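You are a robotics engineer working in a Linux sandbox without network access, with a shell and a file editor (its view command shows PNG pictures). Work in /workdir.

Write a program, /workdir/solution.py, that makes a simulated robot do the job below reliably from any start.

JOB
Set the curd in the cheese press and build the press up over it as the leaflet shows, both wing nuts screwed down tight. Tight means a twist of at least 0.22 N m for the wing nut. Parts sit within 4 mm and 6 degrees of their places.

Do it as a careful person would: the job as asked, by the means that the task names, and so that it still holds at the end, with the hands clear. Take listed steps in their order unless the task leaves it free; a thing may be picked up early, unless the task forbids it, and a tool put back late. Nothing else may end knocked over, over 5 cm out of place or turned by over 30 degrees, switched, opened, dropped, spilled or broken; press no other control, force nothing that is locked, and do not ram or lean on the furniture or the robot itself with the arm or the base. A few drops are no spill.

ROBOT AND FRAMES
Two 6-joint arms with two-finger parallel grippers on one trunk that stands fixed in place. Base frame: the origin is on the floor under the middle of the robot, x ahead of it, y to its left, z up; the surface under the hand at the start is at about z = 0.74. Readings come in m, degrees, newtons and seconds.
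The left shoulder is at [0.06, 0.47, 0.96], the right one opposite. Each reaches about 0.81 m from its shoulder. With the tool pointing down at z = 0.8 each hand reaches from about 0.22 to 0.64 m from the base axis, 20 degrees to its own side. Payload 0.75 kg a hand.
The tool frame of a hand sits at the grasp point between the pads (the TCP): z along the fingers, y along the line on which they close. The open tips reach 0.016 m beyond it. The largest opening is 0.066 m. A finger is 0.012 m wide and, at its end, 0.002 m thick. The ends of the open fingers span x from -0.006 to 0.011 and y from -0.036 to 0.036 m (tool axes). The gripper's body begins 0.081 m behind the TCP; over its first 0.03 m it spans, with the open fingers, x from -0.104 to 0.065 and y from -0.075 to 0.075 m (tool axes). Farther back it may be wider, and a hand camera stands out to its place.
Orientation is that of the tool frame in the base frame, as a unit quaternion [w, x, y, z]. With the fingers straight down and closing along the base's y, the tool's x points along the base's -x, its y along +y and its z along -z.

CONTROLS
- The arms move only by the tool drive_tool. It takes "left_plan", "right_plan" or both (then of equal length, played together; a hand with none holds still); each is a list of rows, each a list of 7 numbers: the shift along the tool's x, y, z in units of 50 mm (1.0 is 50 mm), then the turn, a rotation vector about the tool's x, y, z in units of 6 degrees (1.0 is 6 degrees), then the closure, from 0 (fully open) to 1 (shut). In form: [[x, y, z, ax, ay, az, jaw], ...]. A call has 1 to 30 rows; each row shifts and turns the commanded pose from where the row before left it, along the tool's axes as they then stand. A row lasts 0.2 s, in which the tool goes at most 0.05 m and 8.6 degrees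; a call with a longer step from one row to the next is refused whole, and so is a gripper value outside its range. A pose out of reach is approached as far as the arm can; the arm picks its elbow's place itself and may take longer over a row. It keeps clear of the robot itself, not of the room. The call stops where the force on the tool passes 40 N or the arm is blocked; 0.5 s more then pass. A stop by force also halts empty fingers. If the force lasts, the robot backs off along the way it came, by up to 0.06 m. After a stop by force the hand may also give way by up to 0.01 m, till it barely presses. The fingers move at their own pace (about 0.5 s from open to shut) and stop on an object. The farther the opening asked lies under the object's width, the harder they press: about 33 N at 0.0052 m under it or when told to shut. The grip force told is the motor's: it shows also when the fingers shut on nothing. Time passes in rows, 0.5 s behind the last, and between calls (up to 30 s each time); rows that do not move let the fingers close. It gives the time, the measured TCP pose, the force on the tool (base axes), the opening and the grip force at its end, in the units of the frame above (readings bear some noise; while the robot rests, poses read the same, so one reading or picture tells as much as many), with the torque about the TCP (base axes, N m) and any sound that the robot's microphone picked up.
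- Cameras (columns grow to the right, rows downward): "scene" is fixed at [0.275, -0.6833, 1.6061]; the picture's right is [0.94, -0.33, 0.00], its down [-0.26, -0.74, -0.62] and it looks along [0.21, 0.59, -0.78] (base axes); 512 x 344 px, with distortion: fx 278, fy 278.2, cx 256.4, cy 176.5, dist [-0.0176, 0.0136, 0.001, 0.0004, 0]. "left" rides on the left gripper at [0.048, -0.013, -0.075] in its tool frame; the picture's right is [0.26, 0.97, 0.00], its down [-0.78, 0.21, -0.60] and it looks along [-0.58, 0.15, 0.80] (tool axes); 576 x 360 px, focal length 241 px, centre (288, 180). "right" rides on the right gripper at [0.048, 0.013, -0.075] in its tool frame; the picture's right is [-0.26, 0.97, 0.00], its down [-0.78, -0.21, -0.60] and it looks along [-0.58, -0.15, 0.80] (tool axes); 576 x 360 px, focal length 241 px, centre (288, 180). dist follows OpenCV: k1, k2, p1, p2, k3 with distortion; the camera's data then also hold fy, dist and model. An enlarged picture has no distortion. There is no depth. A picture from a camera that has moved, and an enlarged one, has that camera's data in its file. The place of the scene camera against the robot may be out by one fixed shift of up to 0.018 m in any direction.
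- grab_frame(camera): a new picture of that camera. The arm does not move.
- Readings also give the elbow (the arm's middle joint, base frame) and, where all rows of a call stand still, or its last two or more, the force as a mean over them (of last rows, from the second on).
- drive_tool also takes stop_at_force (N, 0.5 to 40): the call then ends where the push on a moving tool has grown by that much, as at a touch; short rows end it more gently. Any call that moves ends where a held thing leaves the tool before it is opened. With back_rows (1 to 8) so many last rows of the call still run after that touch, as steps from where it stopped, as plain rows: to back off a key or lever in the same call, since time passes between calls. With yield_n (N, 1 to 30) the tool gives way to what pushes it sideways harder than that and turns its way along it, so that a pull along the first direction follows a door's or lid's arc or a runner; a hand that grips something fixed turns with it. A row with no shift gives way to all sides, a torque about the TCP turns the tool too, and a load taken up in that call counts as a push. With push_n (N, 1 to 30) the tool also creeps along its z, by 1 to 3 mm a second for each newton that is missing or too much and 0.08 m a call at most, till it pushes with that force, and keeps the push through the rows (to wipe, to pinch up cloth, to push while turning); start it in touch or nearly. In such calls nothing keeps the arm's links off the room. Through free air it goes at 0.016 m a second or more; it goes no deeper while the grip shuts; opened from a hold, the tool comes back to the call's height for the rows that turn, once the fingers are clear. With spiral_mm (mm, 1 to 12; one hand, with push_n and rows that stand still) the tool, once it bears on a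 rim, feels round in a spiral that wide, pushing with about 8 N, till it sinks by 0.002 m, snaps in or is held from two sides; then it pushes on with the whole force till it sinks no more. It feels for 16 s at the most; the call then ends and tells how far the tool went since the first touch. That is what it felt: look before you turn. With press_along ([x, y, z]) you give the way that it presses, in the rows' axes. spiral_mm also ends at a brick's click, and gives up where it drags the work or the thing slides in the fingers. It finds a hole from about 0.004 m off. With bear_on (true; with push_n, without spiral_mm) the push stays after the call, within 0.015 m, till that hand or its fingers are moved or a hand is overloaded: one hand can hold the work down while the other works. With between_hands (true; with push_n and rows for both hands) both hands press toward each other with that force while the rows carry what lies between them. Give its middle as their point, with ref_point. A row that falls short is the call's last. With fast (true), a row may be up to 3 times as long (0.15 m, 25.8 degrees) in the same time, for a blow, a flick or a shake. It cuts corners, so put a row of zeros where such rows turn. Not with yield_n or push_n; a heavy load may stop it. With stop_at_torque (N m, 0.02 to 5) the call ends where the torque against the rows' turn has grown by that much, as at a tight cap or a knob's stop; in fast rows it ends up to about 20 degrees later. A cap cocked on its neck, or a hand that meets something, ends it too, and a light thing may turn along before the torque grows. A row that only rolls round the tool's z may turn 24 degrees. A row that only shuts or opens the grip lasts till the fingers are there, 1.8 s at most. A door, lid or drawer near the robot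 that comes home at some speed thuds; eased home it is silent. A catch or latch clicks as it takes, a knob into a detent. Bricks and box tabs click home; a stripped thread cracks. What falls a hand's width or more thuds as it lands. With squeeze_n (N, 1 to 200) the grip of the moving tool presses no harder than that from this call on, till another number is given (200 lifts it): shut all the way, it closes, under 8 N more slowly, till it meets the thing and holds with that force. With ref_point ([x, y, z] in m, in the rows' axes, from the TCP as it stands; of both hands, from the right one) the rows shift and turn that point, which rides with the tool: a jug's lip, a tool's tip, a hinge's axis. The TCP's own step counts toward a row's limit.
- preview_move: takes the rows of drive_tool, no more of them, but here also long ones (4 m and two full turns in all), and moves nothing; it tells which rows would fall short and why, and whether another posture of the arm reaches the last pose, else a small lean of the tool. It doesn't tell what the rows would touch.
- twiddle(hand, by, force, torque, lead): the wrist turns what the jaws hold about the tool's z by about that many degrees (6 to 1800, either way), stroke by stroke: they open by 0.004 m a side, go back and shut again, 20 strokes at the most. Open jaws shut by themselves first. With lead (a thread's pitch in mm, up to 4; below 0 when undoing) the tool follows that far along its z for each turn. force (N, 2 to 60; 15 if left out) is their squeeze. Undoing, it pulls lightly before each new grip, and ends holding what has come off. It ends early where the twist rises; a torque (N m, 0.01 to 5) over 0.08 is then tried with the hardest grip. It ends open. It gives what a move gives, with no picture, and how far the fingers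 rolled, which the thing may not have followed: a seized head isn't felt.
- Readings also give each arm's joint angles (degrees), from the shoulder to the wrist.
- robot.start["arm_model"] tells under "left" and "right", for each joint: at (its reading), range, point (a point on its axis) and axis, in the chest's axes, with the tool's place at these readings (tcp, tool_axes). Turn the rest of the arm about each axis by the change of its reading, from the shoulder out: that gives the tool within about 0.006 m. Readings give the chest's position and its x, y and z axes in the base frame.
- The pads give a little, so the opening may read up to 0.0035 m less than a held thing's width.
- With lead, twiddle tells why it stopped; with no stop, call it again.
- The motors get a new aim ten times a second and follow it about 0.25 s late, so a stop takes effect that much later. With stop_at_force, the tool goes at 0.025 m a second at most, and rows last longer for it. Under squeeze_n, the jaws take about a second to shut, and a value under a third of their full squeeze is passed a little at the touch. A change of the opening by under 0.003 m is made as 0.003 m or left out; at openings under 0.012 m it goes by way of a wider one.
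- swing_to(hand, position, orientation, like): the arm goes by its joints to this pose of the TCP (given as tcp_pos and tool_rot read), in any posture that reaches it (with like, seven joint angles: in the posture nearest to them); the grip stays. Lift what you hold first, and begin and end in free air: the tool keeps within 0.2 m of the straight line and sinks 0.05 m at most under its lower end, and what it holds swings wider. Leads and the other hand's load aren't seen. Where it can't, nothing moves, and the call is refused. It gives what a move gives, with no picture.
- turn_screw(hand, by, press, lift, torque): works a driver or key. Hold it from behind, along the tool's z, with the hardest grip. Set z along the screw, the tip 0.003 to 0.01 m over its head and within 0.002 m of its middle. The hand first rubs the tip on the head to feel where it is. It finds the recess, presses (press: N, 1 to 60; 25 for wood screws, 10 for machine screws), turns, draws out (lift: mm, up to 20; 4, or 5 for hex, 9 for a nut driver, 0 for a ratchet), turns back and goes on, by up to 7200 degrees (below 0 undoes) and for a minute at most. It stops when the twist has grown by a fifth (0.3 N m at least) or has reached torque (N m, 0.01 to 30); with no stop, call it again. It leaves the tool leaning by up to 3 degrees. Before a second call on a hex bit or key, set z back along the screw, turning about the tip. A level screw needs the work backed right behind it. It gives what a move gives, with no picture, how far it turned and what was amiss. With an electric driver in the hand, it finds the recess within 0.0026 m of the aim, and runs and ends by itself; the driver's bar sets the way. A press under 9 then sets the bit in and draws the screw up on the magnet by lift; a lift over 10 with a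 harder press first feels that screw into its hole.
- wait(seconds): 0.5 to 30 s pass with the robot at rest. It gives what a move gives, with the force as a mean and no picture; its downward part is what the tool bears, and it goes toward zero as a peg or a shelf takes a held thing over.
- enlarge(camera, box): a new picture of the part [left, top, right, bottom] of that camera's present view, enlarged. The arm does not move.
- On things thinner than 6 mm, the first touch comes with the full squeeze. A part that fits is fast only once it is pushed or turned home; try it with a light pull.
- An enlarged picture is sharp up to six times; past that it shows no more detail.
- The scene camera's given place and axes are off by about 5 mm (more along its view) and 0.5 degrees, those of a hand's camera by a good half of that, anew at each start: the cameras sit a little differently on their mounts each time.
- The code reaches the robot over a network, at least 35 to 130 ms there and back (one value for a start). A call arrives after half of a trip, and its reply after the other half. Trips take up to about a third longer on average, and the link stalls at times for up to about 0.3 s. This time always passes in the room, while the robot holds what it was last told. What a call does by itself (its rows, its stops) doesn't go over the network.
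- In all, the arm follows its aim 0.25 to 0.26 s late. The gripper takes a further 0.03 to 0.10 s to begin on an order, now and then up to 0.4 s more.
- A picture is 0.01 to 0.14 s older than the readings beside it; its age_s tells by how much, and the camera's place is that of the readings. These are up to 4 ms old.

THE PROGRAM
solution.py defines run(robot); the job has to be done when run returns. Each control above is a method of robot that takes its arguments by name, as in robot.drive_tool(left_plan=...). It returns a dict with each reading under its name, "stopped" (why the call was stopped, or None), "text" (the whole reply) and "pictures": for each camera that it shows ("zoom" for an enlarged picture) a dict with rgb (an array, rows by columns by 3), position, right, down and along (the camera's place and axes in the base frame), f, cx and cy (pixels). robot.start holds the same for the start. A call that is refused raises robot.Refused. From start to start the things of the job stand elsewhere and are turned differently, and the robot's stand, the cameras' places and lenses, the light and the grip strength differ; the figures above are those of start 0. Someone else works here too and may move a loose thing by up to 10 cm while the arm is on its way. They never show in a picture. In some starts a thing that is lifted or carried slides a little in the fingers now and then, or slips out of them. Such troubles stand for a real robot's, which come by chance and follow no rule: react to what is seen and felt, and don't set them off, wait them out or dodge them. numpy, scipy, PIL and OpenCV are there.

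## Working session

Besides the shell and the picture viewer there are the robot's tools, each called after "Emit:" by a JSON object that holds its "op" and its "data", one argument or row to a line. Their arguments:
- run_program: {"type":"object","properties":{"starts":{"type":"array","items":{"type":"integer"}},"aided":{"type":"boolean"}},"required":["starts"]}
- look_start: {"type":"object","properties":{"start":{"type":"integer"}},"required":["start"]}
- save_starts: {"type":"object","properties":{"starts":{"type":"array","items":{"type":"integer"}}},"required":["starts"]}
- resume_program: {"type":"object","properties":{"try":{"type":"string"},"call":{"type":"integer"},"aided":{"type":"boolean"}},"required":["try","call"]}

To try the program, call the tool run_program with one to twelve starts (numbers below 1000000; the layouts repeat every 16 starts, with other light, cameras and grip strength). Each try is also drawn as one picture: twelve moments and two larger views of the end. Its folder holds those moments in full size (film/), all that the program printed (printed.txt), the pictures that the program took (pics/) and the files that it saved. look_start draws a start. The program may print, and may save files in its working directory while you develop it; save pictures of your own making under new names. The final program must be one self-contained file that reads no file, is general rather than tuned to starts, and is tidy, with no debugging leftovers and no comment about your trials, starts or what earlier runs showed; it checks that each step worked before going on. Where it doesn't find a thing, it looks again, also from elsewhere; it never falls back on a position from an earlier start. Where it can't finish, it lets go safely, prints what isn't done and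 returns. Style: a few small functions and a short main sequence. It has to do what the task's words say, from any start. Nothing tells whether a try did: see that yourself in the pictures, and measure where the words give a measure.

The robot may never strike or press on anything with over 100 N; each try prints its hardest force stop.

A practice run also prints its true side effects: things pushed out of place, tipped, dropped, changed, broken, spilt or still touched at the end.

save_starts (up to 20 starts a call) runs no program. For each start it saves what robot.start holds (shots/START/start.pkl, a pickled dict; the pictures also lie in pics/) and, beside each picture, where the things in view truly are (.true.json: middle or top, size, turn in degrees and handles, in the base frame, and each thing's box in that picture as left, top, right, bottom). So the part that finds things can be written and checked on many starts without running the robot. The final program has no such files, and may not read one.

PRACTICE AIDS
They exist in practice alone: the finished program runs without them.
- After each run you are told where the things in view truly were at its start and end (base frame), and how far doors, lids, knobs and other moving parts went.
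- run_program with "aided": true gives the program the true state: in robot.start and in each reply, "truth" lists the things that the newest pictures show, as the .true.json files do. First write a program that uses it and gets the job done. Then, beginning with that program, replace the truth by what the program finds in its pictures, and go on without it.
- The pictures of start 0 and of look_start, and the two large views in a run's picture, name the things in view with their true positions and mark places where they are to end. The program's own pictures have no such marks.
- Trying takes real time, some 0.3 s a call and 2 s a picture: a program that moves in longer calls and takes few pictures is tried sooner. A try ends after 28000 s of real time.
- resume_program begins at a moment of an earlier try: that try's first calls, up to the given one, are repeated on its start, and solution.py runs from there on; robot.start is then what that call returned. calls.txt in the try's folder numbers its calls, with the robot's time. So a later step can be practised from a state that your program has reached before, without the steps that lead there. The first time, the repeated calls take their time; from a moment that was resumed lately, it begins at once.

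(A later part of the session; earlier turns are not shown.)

```bash
cd /workdir; wc -l src/* tools/*.py | tail -60
```

```text
    70 src/c_parts.py
    38 src/d_kin.py
   136 src/e_arm.py
    50 src/f_cal.py
   178 src/g_plan.py
   194 src/h_move.py
   130 src/i_fit.py
    73 src/j_nuts.py
    13 tools/aid.py
     6 tools/build.py
    45 tools/dbg.py
    21 tools/dev.py
    15 tools/e1.py
    14 tools/e2.py
    22 tools/e3.py
    29 tools/e4.py
    10 tools/e5.py
     7 tools/ed.py
    21 tools/fake.py
    26 tools/g1.py
    13 tools/g10.py
    15 tools/g11.py
    20 tools/g12.py
    25 tools/g2.py
    22 tools/g3.py
    41 tools/g4.py
    27 tools/g5.py
    39 tools/g6.py
     8 tools/g7.py
    37 tools/g8.py
    27 tools/g9.py
    30 tools/gfit.py
    22 tools/lay.py
    65 tools/lib0.py
    15 tools/mont.py
    11 tools/t1.py
    16 tools/t10.py
     6 tools/t11.py
    13 tools/t12.py
     2 tools/t13.py
    10 tools/t14.py
    14 tools/t15.py
    10 tools/t2.py
    29 tools/t3.py
    15 tools/t4.py
    20 tools/t5.py
    20 tools/t6.py
    28 tools/t7.py
    18 tools/t8.py
    37 tools/t9.py
    30 tools/x1.py
    51 tools/x2.py
    52 tools/x3.py
    24 tools/x4.py
    15 tools/x5.py
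    14 tools/x6.py
    67 tools/x7.py
    26 tools/x8.py
    16 tools/x9.py
  2362 total
```

```bash
cd /workdir; cat src/a_geom.py src/b_view.py src/c_parts.py
```

```text
import collections
import copy
import functools
import itertools
import math

import cv2
import numpy as np
from scipy import ndimage, optimize, spatial
from scipy.sparse import csgraph
from scipy.spatial.transform import Rotation

MM = 0.001
TABLE = 0.74
X, Y, Z = np.eye(3)


class Trouble(Exception):
    """A step did not work."""


# ---------------------------------------------------------------- poses (4 x 4 matrices)

def shift(x=0.0, y=0.0, z=0.0):
    pose = np.eye(4)
    pose[:3, 3] = x, y, z
    return pose


def turn(axis, degrees):
    pose = np.eye(4)
    pose[:3, :3] = cv2.Rodrigues(np.asarray(axis, float) * math.radians(degrees))[0]
    return pose


def place_of(pose):
    return pose[:3, 3]


def apply(pose, points):
    return np.asarray(points) @ pose[:3, :3].T + pose[:3, 3]


def inverse(pose):
    result = np.eye(4)
    result[:3, :3] = pose[:3, :3].T
    result[:3, 3] = -pose[:3, :3].T @ pose[:3, 3]
    return result


def nudged(pose, step):
    """The pose shifted by step[:3] (m) and turned about its own origin by step[3:] (degrees), in base axes."""
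    result = turn(step[3:], 1) @ pose
    result[:3, 3] = pose[:3, 3] + step[:3]
    return result


def step_between(start, end):
    """The step that nudges start to end."""
    spin = Rotation.from_matrix(end[:3, :3] @ start[:3, :3].T).as_rotvec(degrees=True)
    return np.concatenate([end[:3, 3] - start[:3, 3], spin])


def heading(pose):
    return math.degrees(math.atan2(pose[1, 0], pose[0, 0]))


def tilt(pose):
    """The angle between the pose's z axis and the upright."""
    return math.degrees(math.acos(np.clip(pose[2, 2], -1, 1)))


def best(scored, count=1):
    """The first few of the tuples, ordered by the score that each begins with."""
    return sorted(scored, key=lambda entry: -entry[0])[:count]


def length(vector):
    return np.linalg.norm(vector, axis=-1)


def unit(vector):
    return vector / (length(vector)[..., None] + 1e-12)


# ---------------------------------------------------------------- solids, given in mm

class Tube:
    """An upright cylinder, with a bore or without."""

    def __init__(self, radius, bottom, top, bore=0.0, at=(0, 0), rims=(0, 1)):
        self.radius, self.bore, self.heights = radius * MM, bore * MM, np.array([bottom, top]) * MM
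        self.at, self.rims = np.array([*at, 0]) * MM, rims
        self.corners = self.at + np.c_[[[-self.radius] * 2, [self.radius] * 2], self.heights]

    def edges(self, eye, spacing):
        """Points on the rims and on the outline seen from the eye, and the edge's direction at each."""
        for radius in filter(None, (self.radius, self.bore)):
            angles = np.linspace(0, 2 * np.pi, int(np.clip(6.3 * radius / spacing, 16, 72)), endpoint=False)
            outward = np.c_[np.cos(angles), np.sin(angles), 0 * angles]
            for rim in self.rims:
                yield self.at + radius * outward + self.heights[rim] * Z, outward[:, [1, 0, 2]] * [-1, 1, 0]
        x, y, _ = eye - self.at
        if math.hypot(x, y) > 1.05 * self.radius:
            for side in (-1, 1):
                angle = math.atan2(y, x) + side * math.acos(self.radius / math.hypot(x, y))
                foot = self.at + self.radius * np.array([math.cos(angle), math.sin(angle), 0])
                yield segment(foot + self.heights[0] * Z, foot + self.heights[1] * Z, spacing)

    def hides(self, points, eye, margin):
        """Which points' lines of sight pass through the tube, grown by the margin."""
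        start, ray = points - self.at, eye - points + 1e-9
        cuts = (self.heights + [-margin, margin] - start[:, 2:]) / ray[:, 2:]
        enter, leave = np.maximum(cuts.min(1), 0), np.minimum(cuts.max(1), 1)
        a, b, c = (ray[:, :2] ** 2).sum(1), (start * ray)[:, :2].sum(1), (start[:, :2] ** 2).sum(1)
        nearest, *ends = (a * t * t + 2 * b * t + c for t in (np.clip(-b / a, enter, leave), enter, leave))
        in_wall = np.maximum(*ends) > (self.bore - margin) ** 2 if self.bore else True
        return (enter < leave) & (nearest < (self.radius + margin) ** 2) & in_wall

    def distance(self, points):
        out = length(points[..., :2] - self.at[:2])
        across = np.maximum(out - self.radius, self.bore - out if self.bore else -1)
        along = np.maximum(self.heights[0] - points[..., 2], points[..., 2] - self.heights[1])
        return np.where((across > 0) & (along > 0), np.hypot(across, along), np.maximum(across, along))


class Block:
    """A convex solid between two polygons of as many corners."""

    def __init__(self, first, second):
        first, second = np.array(first) * MM, np.array(second) * MM
        self.corners = np.r_[first, second]
        self.lines = [*zip(first, np.roll(first, 1, 0)), *zip(second, np.roll(second, 1, 0)), *zip(first, second)]
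        self.faces = np.unique(spatial.ConvexHull(self.corners).equations.round(6), axis=0)

    def edges(self, eye, spacing):
        return (segment(a, b, spacing) for a, b in self.lines)

    def hides(self, points, eye, margin):
        outside = points @ self.faces[:, :3].T + self.faces[:, 3] - margin
        rate = (eye - points) @ self.faces[:, :3].T + 1e-12
        enter, leave = np.where(rate < 0, -outside / rate, 0).max(1), np.where(rate > 0, -outside / rate, 1).min(1)
        return np.maximum(enter, 0) < np.minimum(leave, 1)

    def distance(self, points):
        return (points @ self.faces[:, :3].T + self.faces[:, 3]).max(-1)


def box(xs, ys, zs):
    ring = [(xs[0], ys[0]), (xs[1], ys[0]), (xs[1], ys[1]), (xs[0], ys[1])]
    return Block(*([(x, y, z) for x, y in ring] for z in zs))


def bounds(solids):
    corners = np.concatenate([solid.corners for solid in solids])
    return corners.min(0), corners.max(0)


def segment(a, b, spacing):
    count = min(int(length(b - a) / spacing + 0.5), 24)
    return a + (b - a) * (np.arange(count)[:, None] + 0.5) / max(count, 1), np.tile(unit(b - a), (count, 1))


def hidden(solids, pose, points, eye, margin):
    points, eye = apply(inverse(pose), points), apply(inverse(pose), eye)
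    return np.any([solid.hides(points, eye, margin) for solid in solids], axis=0)


def screened(things, points, eyes, margin):
    """Which points are hidden by the things, from one eye or from one for each point."""
    covered, rays = np.zeros(len(points), bool), unit(points - eyes)
    for thing in things:
        low, high = bounds(thing.solids)
        near = length(np.cross(apply(thing.pose, (low + high) / 2) - points, rays)) < length(high - low) / 2 + margin
        if near.any():
            covered[near] |= hidden(thing.solids, thing.pose, points[near], np.broadcast_to(eyes, points.shape)[near], margin)
    return covered


# ---------------------------------------------------------------- fitting solids to pictures

class View:
    """A picture, the pose of its camera, and the things that may stand in front of what is looked for."""

    def __init__(self, picture, camera, screens=()):
        self.camera, self.screens = camera, list(screens)
        self.focal, self.centre = picture["f"], np.array([picture["cx"], picture["cy"]]) - 0.5
        self.colours = cv2.GaussianBlur(picture["rgb"].astype(np.float32), (0, 0), 0.7)
        self.size = np.array(self.colours.shape[1::-1])
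        gx, gy = (cv2.Sobel(self.colours, -1, *order, scale=1 / 8) for order in ((1, 0), (0, 1)))
        xx, xy, yy = ((a * b).sum(2) for a, b in ((gx, gx), (gx, gy), (gy, gy)))
        faint = (1.5 + 0.03 * cv2.blur(self.colours.sum(2) / 3, (5, 5))) ** 2
        self.grain = np.dstack([xx - yy, 2 * xy]) / (xx + yy + faint)[..., None]

    @property
    def eye(self):
        return place_of(self.camera)

    def of(self, thing):
        """The same view, with this thing no longer a screen."""
        view = copy.copy(self)
        view.screens = [screen for screen in self.screens if screen is not thing]
        return view

    def project(self, points):
        local = apply(inverse(self.camera), points)
        return self.centre + self.focal * local[..., :2] / np.maximum(local[..., 2:], 1e-3)

    def ray(self, pixels):
        flat = (np.asarray(pixels, float) - self.centre) / self.focal
        return unit(np.concatenate([flat, np.ones_like(flat[..., :1])], -1) @ self.camera[:3, :3].T)

    def shows(self, points, border=2):
        pixels = self.project(points)
        seen = ((pixels >= border) & (pixels < self.size - border)).all(-1)
        seen[seen] = ~screened(self.screens, points[seen], self.eye, 2 * MM)
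        return seen

    def outline(self, solids, pose, spacing=4):
        """The solids' visible edge points, their pixels and the edges' normals in the picture."""
        eye = apply(inverse(pose), self.eye)
        edges = [edge for solid in solids for edge in solid.edges(eye, spacing * length(eye) / self.focal)]
        points, ways = (np.concatenate(part) for part in zip(*edges))
        points, ways = apply(pose, points), ways @ pose[:3, :3].T
        seen = self.shows(points)
        seen[seen] = ~hidden(solids, pose, points[seen], self.eye, -0.1 * MM)
        points, ways, pixels = points[seen], ways[seen], self.project(points[seen])
        return points, pixels, unit(self.project(points + 1e-4 * ways) - pixels)[:, ::-1] * [1, -1]

    def find_edges(self, pixels, normals, reach):
        """How far along its normal the likeliest edge lies from each pixel, and how clear it is (0 to 1)."""
        steps = np.arange(-reach - 1, reach + 1.1, 0.5)
        line = pixels[:, None] + steps[:, None] * normals[:, None]
        profile = sum(sample(self.colours, line + side * normals[:, None, ::-1] * [1, -1]) for side in (-1, 0, 1)) / 3
        slope = length(profile[:, 2:] - profile[:, :-2])
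        clear = slope / (slope + 2.5 + 0.04 * profile[:, 1:-1].mean(2))
        before, here, after = slope[:, :-2], slope[:, 1:-1], slope[:, 2:]
        merit = clear[:, 1:-1] ** 2 * np.exp(-(steps[2:-2] / reach) ** 2) * ((here >= before) & (here > after))
        best = np.arange(len(pixels)), merit.argmax(1)
        finer = 0.25 * (before - after)[best] / np.minimum((before - 2 * here + after)[best], -1e-6)
        return steps[2:-2][best[1]] + np.clip(finer, -0.25, 0.25), clear[:, 1:-1][best] * (merit[best] > 0)

    def slopes(self, points, normals, pivot):
        """Pixels moved along the normals for each part of a step about the pivot."""
        local = apply(inverse(self.camera), points)
        push = np.c_[normals, -(normals * local[:, :2]).sum(1) / local[:, 2]] * self.focal / local[:, 2:]
        push = push @ self.camera[:3, :3].T
        return np.c_[push, np.radians(np.cross(points - pivot, push))]

    def agreement(self, pixels, normals, blur=0.0):
        """How well the picture's edges run as the given ones do: near 0 by chance, 1 at best."""
        grain = cv2.GaussianBlur(self.grain, (0, 0), blur) if blur else self.grain
        x, y = normals[..., 0], normals[..., 1]
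        return (sample(grain, pixels) * np.stack([x * x - y * y, 2 * x * y], -1)).sum(-1)


def sample(image, pixels):
    """The image's values at an array of pixels, which need not be whole."""
    flat = np.asarray(pixels, np.float32).reshape(-1, 2)
    padded = np.resize(flat, (len(flat) // 1024 + 1, 1024, 2))
    values = cv2.remap(image, padded, None, cv2.INTER_LINEAR, borderMode=cv2.BORDER_REPLICATE)
    return values.reshape(-1, *image.shape[2:])[:len(flat)].reshape(*np.shape(pixels)[:-1], *image.shape[2:])


def spread_of(across, up, lean, spin):
    """A spread of poses (its columns are independent, likely steps), from millimetres and degrees."""
    return np.diag([across * MM, across * MM, up * MM, lean, lean, spin])


def refine(solids, pose, views, spread, prior=None, reaches=(6, 4, 3, 2, 2, 1.5)):
    """The pose that lays the solids' edges on those of the views, within about the spread of the prior.
    Also gives what the views alone know about it (an inverse covariance)."""
    prior, stiffness = pose if prior is None else prior, np.linalg.inv(spread @ spread.T)
    knowledge = np.zeros((6, 6))
    for reach in reaches:
        rows = []
        for view in views:
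            points, pixels, normals = view.outline(solids, pose)
            if len(points):
                noise = math.hypot(0.4, 0.15 * MM * view.focal / length(place_of(pose) - view.eye))
                rows.append(np.c_[view.slopes(points, normals, place_of(pose)),
                                  *view.find_edges(pixels, normals, reach), np.full(len(points), 3 * noise)])
        if not rows:
            break
        slopes, (gaps, clear, noise) = np.concatenate(rows)[:, :6], np.concatenate(rows)[:, 6:].T
        step, pull = np.zeros(6), stiffness @ step_between(pose, prior)
        for _ in range(4):
            weights = clear ** 2 / (1 + ((gaps - slopes @ step) / (0.4 * reach)) ** 2) ** 2 / noise ** 2
            knowledge = slopes.T * weights @ slopes
            step = np.linalg.solve(knowledge + stiffness, slopes.T * weights @ gaps + pull)
        pose = nudged(pose, step)
    return pose, knowledge


def match(solids, pose, views):
    """How well the solids at this pose agree with the views (0 to 1), and at how many points."""
    scores = np.concatenate([view.agreement(*view.outline(solids, pose)[1:]) for view in views])
    return scores.sum() / (len(scores) + 3), len(scores)


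def slide(solids, pose, view, radius, count=1):
    """The poses, at the same distance and up to radius pixels off, at which the solids best suit the view."""
    _, pixels, normals = view.outline(solids, pose)
    keep = np.linspace(0, len(pixels) - 1, min(len(pixels), 250)).astype(int)
    stride = max(1.0, radius / 24)
    grid = np.arange(-radius, radius + 0.1, stride)
    offsets = np.stack(np.meshgrid(grid, grid), -1)
    scores = view.agreement(pixels[keep] + offsets[:, :, None], normals[keep], 0.7 * stride).sum(-1) / (len(keep) + 3)
    peaks = np.argwhere(scores == ndimage.maximum_filter(scores, 5))
    peaks = peaks[np.argsort(-scores[tuple(peaks.T)])[:count]]
    ray = place_of(pose) - view.eye
    middle = pixels.mean(0) if len(pixels) else view.centre
    swings = [np.degrees(np.cross(view.ray(middle), view.ray(middle + offsets[tuple(peak)]))) for peak in peaks]
    return [(scores[tuple(peak)], shift(*np.cross(np.radians(swing), ray)) @ pose) for peak, swing in zip(peaks, swings)]


# ---------------------------------------------------------------- the parts and the hand (mm; a part's origin is at its foot)

ROD_X, ROD_TOP, PLATE_TOP = 95.7, 233.5, 25
PLATE = [box((-130, 130), (-85, 85), (3, PLATE_TOP)),
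         *(Tube(7, PLATE_TOP, PLATE_TOP + 7, at=(x, 0), rims=(1,)) for x in (-ROD_X, ROD_X)),
         *(Tube(4, PLATE_TOP, PLATE_TOP + 6.5, at=at) for at in itertools.product((-53.4, 53.4), repeat=2))]
RODS = [[Tube(3.75, PLATE_TOP + 7, ROD_TOP - 23.5, at=(x, 0), rims=(1,)), Tube(4, ROD_TOP - 23.5, ROD_TOP - 1, at=(x, 0), rims=(1,)),
         Tube(3.2, ROD_TOP - 1, ROD_TOP, at=(x, 0), rims=(1,))] for x in (-ROD_X, ROD_X)]
BASE = PLATE + RODS[0] + RODS[1]
WING = [(7.6, 1.4), (13.1, 3.1), (20.5, 11.8), (20.4, 19.3), (14.1, 20.3), (7.6, 11)]
SHAPES = {
    "base": BASE,
    "board": [box((-110, 110), (-50, 50), (0, 8)), *(Tube(3.5, 8, 22, at=(x, 20), rims=(1,)) for x in (-80, -30)),
              *(box((x - 8, x + 8), (17, 33), (8, 16)) for x in (20, 75))],
    "leaflet": [Block(*([(x, -96, 0), (x, 96, 0), (x, 0, 265)] for x in (-210, 210)))],
    "dish": [Tube(70, 0, 23, 66.3), Tube(52, 3, 7.5, 49.5, rims=(1,)), Tube(67, 0.5, 3.5, rims=())],
    "hoop": [Tube(49, 0, 75, 45.2), Tube(45, 1, 47, rims=(1,))],
    "follower": [Tube(44.5, 0, 12), Tube(10, 12, 30), Tube(8, 30, 32, rims=(1,))],
    "block": [Tube(21.6, 0, 45, 10.3)],
    "bar": [box((-118, 118), (-17, 17), (0, 18)), *(Tube(4.8, 18, 18.05, at=(x, 0), rims=(1,)) for x in (-ROD_X, ROD_X))],
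    "spring": [Tube(8.8, 2, 38, 5.5)],
    "washer": [Tube(13, 0, 3, 4.3)],
    "nut": [Tube(8.3, 0, 11, 4.2), *(Block(*([(x, side * y, z) for y, z in WING] for x in (-1.5, 1.5))) for side in (-1, 1))]}
PALM = [box((-25, 25), (-75, 75), (-100, -81)), box((-104, -30), (-23, 23), (-138, -95)), box((30, 68), (-28, 28), (-95, -65)),
        Tube(42, -200, -100)]


class Thing:
    """A part, or something that is only in the way."""

    def __init__(self, kind, pose, solids=None):
        self.kind, self.pose, self.solids, self.fitted = kind, pose, solids or SHAPES[kind], False


def fingers(opening):
    """The fingers' tapered ends, in the tool frame."""
    tip = [(-1.3, 0, 16), (8.7, 0, 16), (8.7, 1.5, 16), (-1.3, 1.5, 16)]
    root = [(-21.5, 5.4, -45), (20.5, 6.3, -45), (21.1, 27.9, -45), (-21.5, 27.9, -45)]
    return [Block(*([(x, side * (opening / MM / 2 + y), z) for x, y, z in ring] for ring in (tip, root))) for side in (-1, 1)]


def knuckles(opening):
    """The fingers' thick rear parts."""
    return [box((-25, 32), sorted(side * (opening / MM / 2 + y) for y in (6, 27)), (-70, -44)) for side in (-1, 1)]


def camera_mount(side):
    """The hand camera's pose in the tool frame as it is built, before it is measured."""
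    sign = 1 if side == "left" else -1
    return shift(0.0484, -0.0129 * sign, -0.074) @ turn(Z, 90 - 14.84 * sign) @ turn(X, -36.64)


@functools.cache
def hand_balls(side):
    """Balls that fill the shut hand: middle in the tool frame, radius, and their share of the opening along y."""
    body = [(50, -13 if side == "left" else 13, -79, 20), (-6, 0, -125, 40), (0, 0, -165, 40), (-45, 0, -122, 25),
            *((x, y, z, 15) for x in (-70, -91) for y in (-10, 10) for z in (-109, -127)),
            *((x, y, -95, 15) for x in (-13, 13) for y in range(-63, 64, 18))]
    finger = [(x, 16, z, 12.5) for x in (-14, 3, 21) for z in (-52, -69)]
    for back in (0.8, 6, 12, 20, 30, 42, 55):
        radius = 0.75 + 0.17 * back
        edges = -1.3 - 0.33 * back + 0.7 * radius, 8.7 + 0.2 * back - 0.7 * radius
        finger += [(x, 0.1 * back + radius, 16 - back, radius) for x in edges]
    return np.array([(*np.array(ball) * MM, 0) for ball in body]
                    + [(*np.array(ball) * [1, sign, 1, 1] * MM, sign / 2) for ball in finger for sign in (-1, 1)])


FRAME, FOCAL = np.array([576, 360]), 241.3
```

```bash
cd /workdir; cat src/d_kin.py src/e_arm.py src/f_cal.py
```

```text
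# ---------------------------------------------------------------- the arms' kinematics (joint angles in degrees)

SHOULDERS = {"left": np.array([0.06, 0.47, 0.96]), "right": np.array([0.06, -0.47, 0.96])}
UPPER_ARM, FOREARM, HAND = 0.3058, 0.3, 0.1997
JOINTS = [(Z, 0), (Y, UPPER_ARM), (Y, FOREARM), (Z, 0), (Y, 0), (Z, HAND)]


def turns(axis, degrees):
    """Rotation matrices about one axis for an array of angles."""
    across, angles = np.cross(np.eye(3), axis), np.radians(degrees)[..., None, None]
    return np.eye(3) + np.sin(angles) * across + (1 - np.cos(angles)) * across @ across


def links(shoulder, angles):
    """The pose at the end of each link, for one set of angles or an array of them. The last is the tool's."""
    pose, poses = np.tile(shift(*shoulder), (*np.shape(angles)[:-1], 1, 1)), []
    for (axis, reach), angle in zip(JOINTS, np.moveaxis(angles, -1, 0)):
        pose = pose.copy()
        pose[..., :3, :3] = pose[..., :3, :3] @ turns(axis, angle)
        pose[..., :3, 3] += reach * pose[..., :3, 2]
        poses.append(pose)
    return poses


def angles_for(shoulder, poses):
    """The joint angles that give tool poses, elbow up. Out of reach, the arm is stretched toward them."""
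    wrist = poses[..., :3, 3] - HAND * poses[..., :3, 2] - shoulder
    span = np.clip(length(wrist), 0.05, UPPER_ARM + FOREARM)
    waist = np.degrees(np.arctan2(wrist[..., 1], wrist[..., 0]))
    elbow = np.arccos(np.clip((span ** 2 - UPPER_ARM ** 2 - FOREARM ** 2) / (2 * UPPER_ARM * FOREARM), -1, 1))
    lean = (np.arctan2(length(wrist[..., :2]), wrist[..., 2])
            - np.arctan2(FOREARM * np.sin(elbow), UPPER_ARM + FOREARM * np.cos(elbow)))
    rest = np.swapaxes(turns(Z, waist) @ turns(Y, np.degrees(lean + elbow)), -1, -2) @ poses[..., :3, :3]
    roll, spin = np.arctan2(rest[..., 1, 2], rest[..., 0, 2]), np.arctan2(rest[..., 2, 1], -rest[..., 2, 0])
    pitch = np.arccos(np.clip(rest[..., 2, 2], -1, 1))
    return np.stack([waist, *np.degrees([lean, elbow, roll, pitch, spin])], -1)


# ---------------------------------------------------------------- an arm

# What sets the true hand apart from its readings: offsets of the six joints (degrees), a shift of the shoulder,
# and a step of the camera on its mount.
FLAW_SPREAD = np.r_[1.5, 1.5, 1.5, 3, 3, 3, 3 * MM, 3 * MM, 1 * MM, [5 * MM] * 3, [0.25] * 3]


def play(angles):
    """How far each joint trails its aim, through friction."""
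    return np.array([0.3, 0.45 + 0.4 * abs(math.sin(math.radians(angles[1]))), 0.38, 0.08, 0.15, 0.15])


def in_steps(shoulder, corners, stride):
    """Joint angles along straight lines between the corners, so close that the tool goes a stride (m) at most."""
    path = []
    for start, end in zip(corners, corners[1:]):
        poses = links(shoulder, np.linspace(start, end, 9))[-1]
        spins = Rotation.from_matrix(poses[1:, :3, :3] @ np.swapaxes(poses[:-1, :3, :3], 1, 2)).magnitude()
        count = 8 * max(length(np.diff(poses[:, :3, 3], axis=0)).max() / stride, np.degrees(spins).max() / min(300 * stride + 2, 7 + 30 * stride))
        path.extend(np.linspace(start, end, int(count) + 2)[1:])


class Arm:
    """One arm with its gripper and camera. Poses and angles are true ones, unless they are called readings."""

    def __init__(self, robot, side):
        self.robot, self.side, self.flaws, self.sightings = robot, side, 0 * FLAW_SPREAD, []
        self.closure, self.load, self.sag, self.camera_fix = 0.0, None, np.zeros(6), np.eye(4)
        self.rest = shift(0.3, 0.9 * SHOULDERS[side][1], 1.09) @ turn(Y, 180)
        self.read(robot.start)
        self.aim = self.readings

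    def read(self, reply):
        pose = shift(*reply[self.side + "_tcp_pos"])
        pose[:3, :3] = Rotation.from_quat(np.roll(reply[self.side + "_tool_rot"], -1)).as_matrix()
        self.readings, self.opening = angles_for(SHOULDERS[self.side], pose), reply[self.side + "_opening"]
        self.force, self.torque = (np.array(reply[self.side + name]) for name in ("_force", "_torque"))
        self.reply = reply
        if self.load:
            self.load[0].pose = self.pose @ self.load[1]

    @property
    def shoulder(self):
        return SHOULDERS[self.side] + self.flaws[6:9]

    @property
    def angles(self):
        return self.readings + self.flaws[:6]

    @property
    def pose(self):
        return links(self.shoulder, self.angles)[-1]

    def body(self):
        poses = links(self.shoulder, self.angles)
        return [Thing("hand", poses[5], PALM + fingers(self.opening) + knuckles(self.opening)),
                *(Thing("limb", pose, [Tube(45, -300, 0)]) for pose in poses[1:3])]

    def camera(self, readings, flaws):
        tool = links(SHOULDERS[self.side] + flaws[6:9], readings + flaws[:6])[-1]
        return tool @ nudged(camera_mount(self.side), flaws[9:])

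    def send(self, orders, **options):
        """Plays rows, each given as joint readings to aim at and a closure. Tells whether nothing stopped the arm."""
        self.camera_fix = np.eye(4)
        for first in range(0, len(orders), 30):
            rows = []
            for aim, self.closure in orders[first:first + 30]:
                before, after = links(self.shoulder, np.array([self.aim, aim]))[-1]
                step = step_between(np.eye(4), inverse(before) @ after).round(7)
                rows.append([float(value) for value in (*step[:3] / 0.05, *step[3:] / 6, self.closure)])
                self.aim = aim
            self.read(self.robot.drive_tool(**{self.side + "_plan": rows}, **options))
            if self.reply["stopped"]:
                self.aim = self.readings
                if self.load and "left the tool" in self.reply["stopped"]:
                    kind, self.load = self.load[0].kind, None
                    raise Trouble(f"the {kind} slipped out of the fingers")
                return False
        return True

    def drive(self, corners, stride, learn=0.6, **options):
        """Goes through the corners (joint angles), each joint's aim leading it by its play.
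        Of what it misses them by, it takes a share for the arm's sag; in touch with things that share is to be 0."""
        corners = np.array(corners) - self.flaws[:6]
        corners[:, 2] = np.maximum(corners[:, 2], 11)
        aims, reached, ways = [self.aim], self.readings, np.zeros(6)
        for wanted in in_steps(self.shoulder, [self.readings, *corners], stride):
            moves = abs(wanted - reached) > 0.06
            ways, reached = np.where(moves, np.sign(wanted - reached), ways), np.where(moves, wanted, reached)
            aims.append(reached + ways * play(reached) - self.sag)
        aims = [aim for pair in zip(aims, aims[1:]) for aim in in_steps(self.shoulder, pair, 0.048)]
        done = self.send([(aim, self.closure) for aim in aims], **options)
        if done:
            self.sag = np.clip(self.sag + learn * (self.readings - reached), -3, 3)
        return done

    def glide(self, poses, stride=0.01, **options):
        """Goes in straight lines from where the tool is through the poses."""
        path = []
        for start, end in zip([self.pose, *poses], poses):
            step = step_between(start, end)
            count = int(max(length(step[:3]) / stride, length(step[3:]) / 4)) + 1
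            path += [nudged(start, step * part / count) for part in range(1, count + 1)]
        corners = angles_for(self.shoulder, np.array(path))
        if abs(np.diff(corners, axis=0, prepend=[self.angles])).max() > 40:
            raise Trouble(f"the {self.side} wrist would have to flip")
        return self.drive(corners, 0.02, **options)

    def settle(self, pose, within=1.2 * MM):
        """Brings the tool to the pose in free air, most exactly in the level."""
        for learn in (0.5, 0.4, 0.3, 0.25, 0.2, 0.2):
            self.glide([pose], 0.006, learn=learn)
            if length(step_between(self.pose, pose) * [1, 1, 0.3, 0.4 * MM, 0.4 * MM, 0.4 * MM]) < within:
                break

    def grip(self, opening, **options):
        self.closure = 1 - min(opening / 0.066, 1)
        self.read(self.robot.drive_tool(**{self.side + "_plan": [[0] * 6 + [self.closure]] * 2}, **options))

    def view(self, points=None):
        """A picture, enlarged round the points if some are given."""
        camera = self.camera_fix @ self.camera(self.readings, self.flaws)
        if points is None:
            picture = self.robot.grab_frame(camera=self.side)["pictures"][self.side]
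        else:
            local = apply(inverse(camera), points)
            pixels = FRAME / 2 + FOCAL * local[:, :2] / np.maximum(local[:, 2:], 0.02)
            low, high = np.clip([pixels.min(0), pixels.max(0)], 0, FRAME)
            size = FRAME * np.clip(((high - low) / FRAME).max(), 1 / 6, 0.95)
            corner = np.clip((low + high - size) / 2, 0, FRAME - size)
            picture = self.robot.enlarge(camera=self.side, box=[int(v) for v in (*corner, *corner + size)])["pictures"]["zoom"]
        return View(picture, camera, [Thing("hand", self.pose, fingers(self.opening) + knuckles(self.opening))])


# ---------------------------------------------------------------- measuring the arms' flaws

def sight_base(view, guess, doubt):
    """The base's pose in one view, if the guess is up to doubt (degrees) off; also its knowledge and match."""
    starts = [start for spin, rise in itertools.product(np.linspace(-doubt, doubt, 5), (-3, 0, 3))
              for start in slide(PLATE, shift(0, 0, rise * doubt * MM) @ guess @ turn(Z, spin), view, view.focal * doubt / 40, 2)]
    spread, fits = spread_of(5 * doubt, 5 * doubt, doubt, doubt), []
    for _, pose in best(starts, 4):
        pose, _ = refine(PLATE, pose, [view], spread, guess, (8, 6, 4, 3, 2))
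        pose, knowledge = refine(BASE, pose, [view], spread, guess, (8, 6, 5, 4, 3, 2, 2))
        fits.append((match(BASE, pose, [view])[0], pose, knowledge))
    return best(fits)[0]


def sight_fingers(view, tool, opening):
    """The tool's pose as the fingers show it in one view; also its knowledge and match."""
    solids, view.screens = fingers(opening), [Thing("hand", tool, knuckles(opening))]
    ray = unit(place_of(tool) - view.eye)
    starts = [slide(solids, shift(*ray * depth) @ tool, view, view.focal / 9)[0] for depth in np.arange(-12, 13, 2) * MM]
    fits = [refine(solids, pose, [view], spread_of(5, 5, 0.4, 0.4), tool) for _, pose in best(starts, 3)]
    return best([(match(solids, pose, [view])[0], pose, knowledge) for pose, knowledge in fits])[0]


def note_sighting(arm, view, pose, knowledge, of_base):
    doubt = np.linalg.inv(knowledge + np.eye(6)) + spread_of(0.3, 0.3, 0.1, 0.1) ** 2
    arm.sightings.append((of_base, arm.readings, view.camera, pose, np.linalg.cholesky(np.linalg.inv(doubt)).T))


def calibrate(arms, base):
    """Finds the arms' flaws and the base's pose that explain all sightings best. Gives the pose and each misfit."""
    def unpack(values):
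        return (values[3:].reshape(len(arms), -1) * FLAW_SPREAD,
                shift(*place_of(base)[:2] + 0.1 * values[:2], TABLE) @ turn(Z, heading(base) + 30 * values[2]))

    def misfits(values):
        flaws, pose = unpack(values)
        for arm, own in zip(arms, flaws):
            cameras = arm.camera(np.array([sighting[1] for sighting in arm.sightings]).reshape(-1, 6), own)
            for (of_base, _, believed, seen, weight), camera in zip(arm.sightings, cameras):
                relative = inverse(camera) @ pose if of_base else inverse(nudged(camera_mount(arm.side), own[9:]))
                yield weight @ step_between(seen, believed @ relative)

    fit = optimize.least_squares(lambda values: np.concatenate([values, *misfits(values)]),
                                 np.zeros(3 + len(arms) * len(FLAW_SPREAD)), loss="soft_l1", ftol=1e-4)
    flaws, pose = unpack(fit.x)
    for arm, own in zip(arms, flaws):
        arm.flaws = own
    return pose, length(np.array(list(misfits(fit.x))))
```

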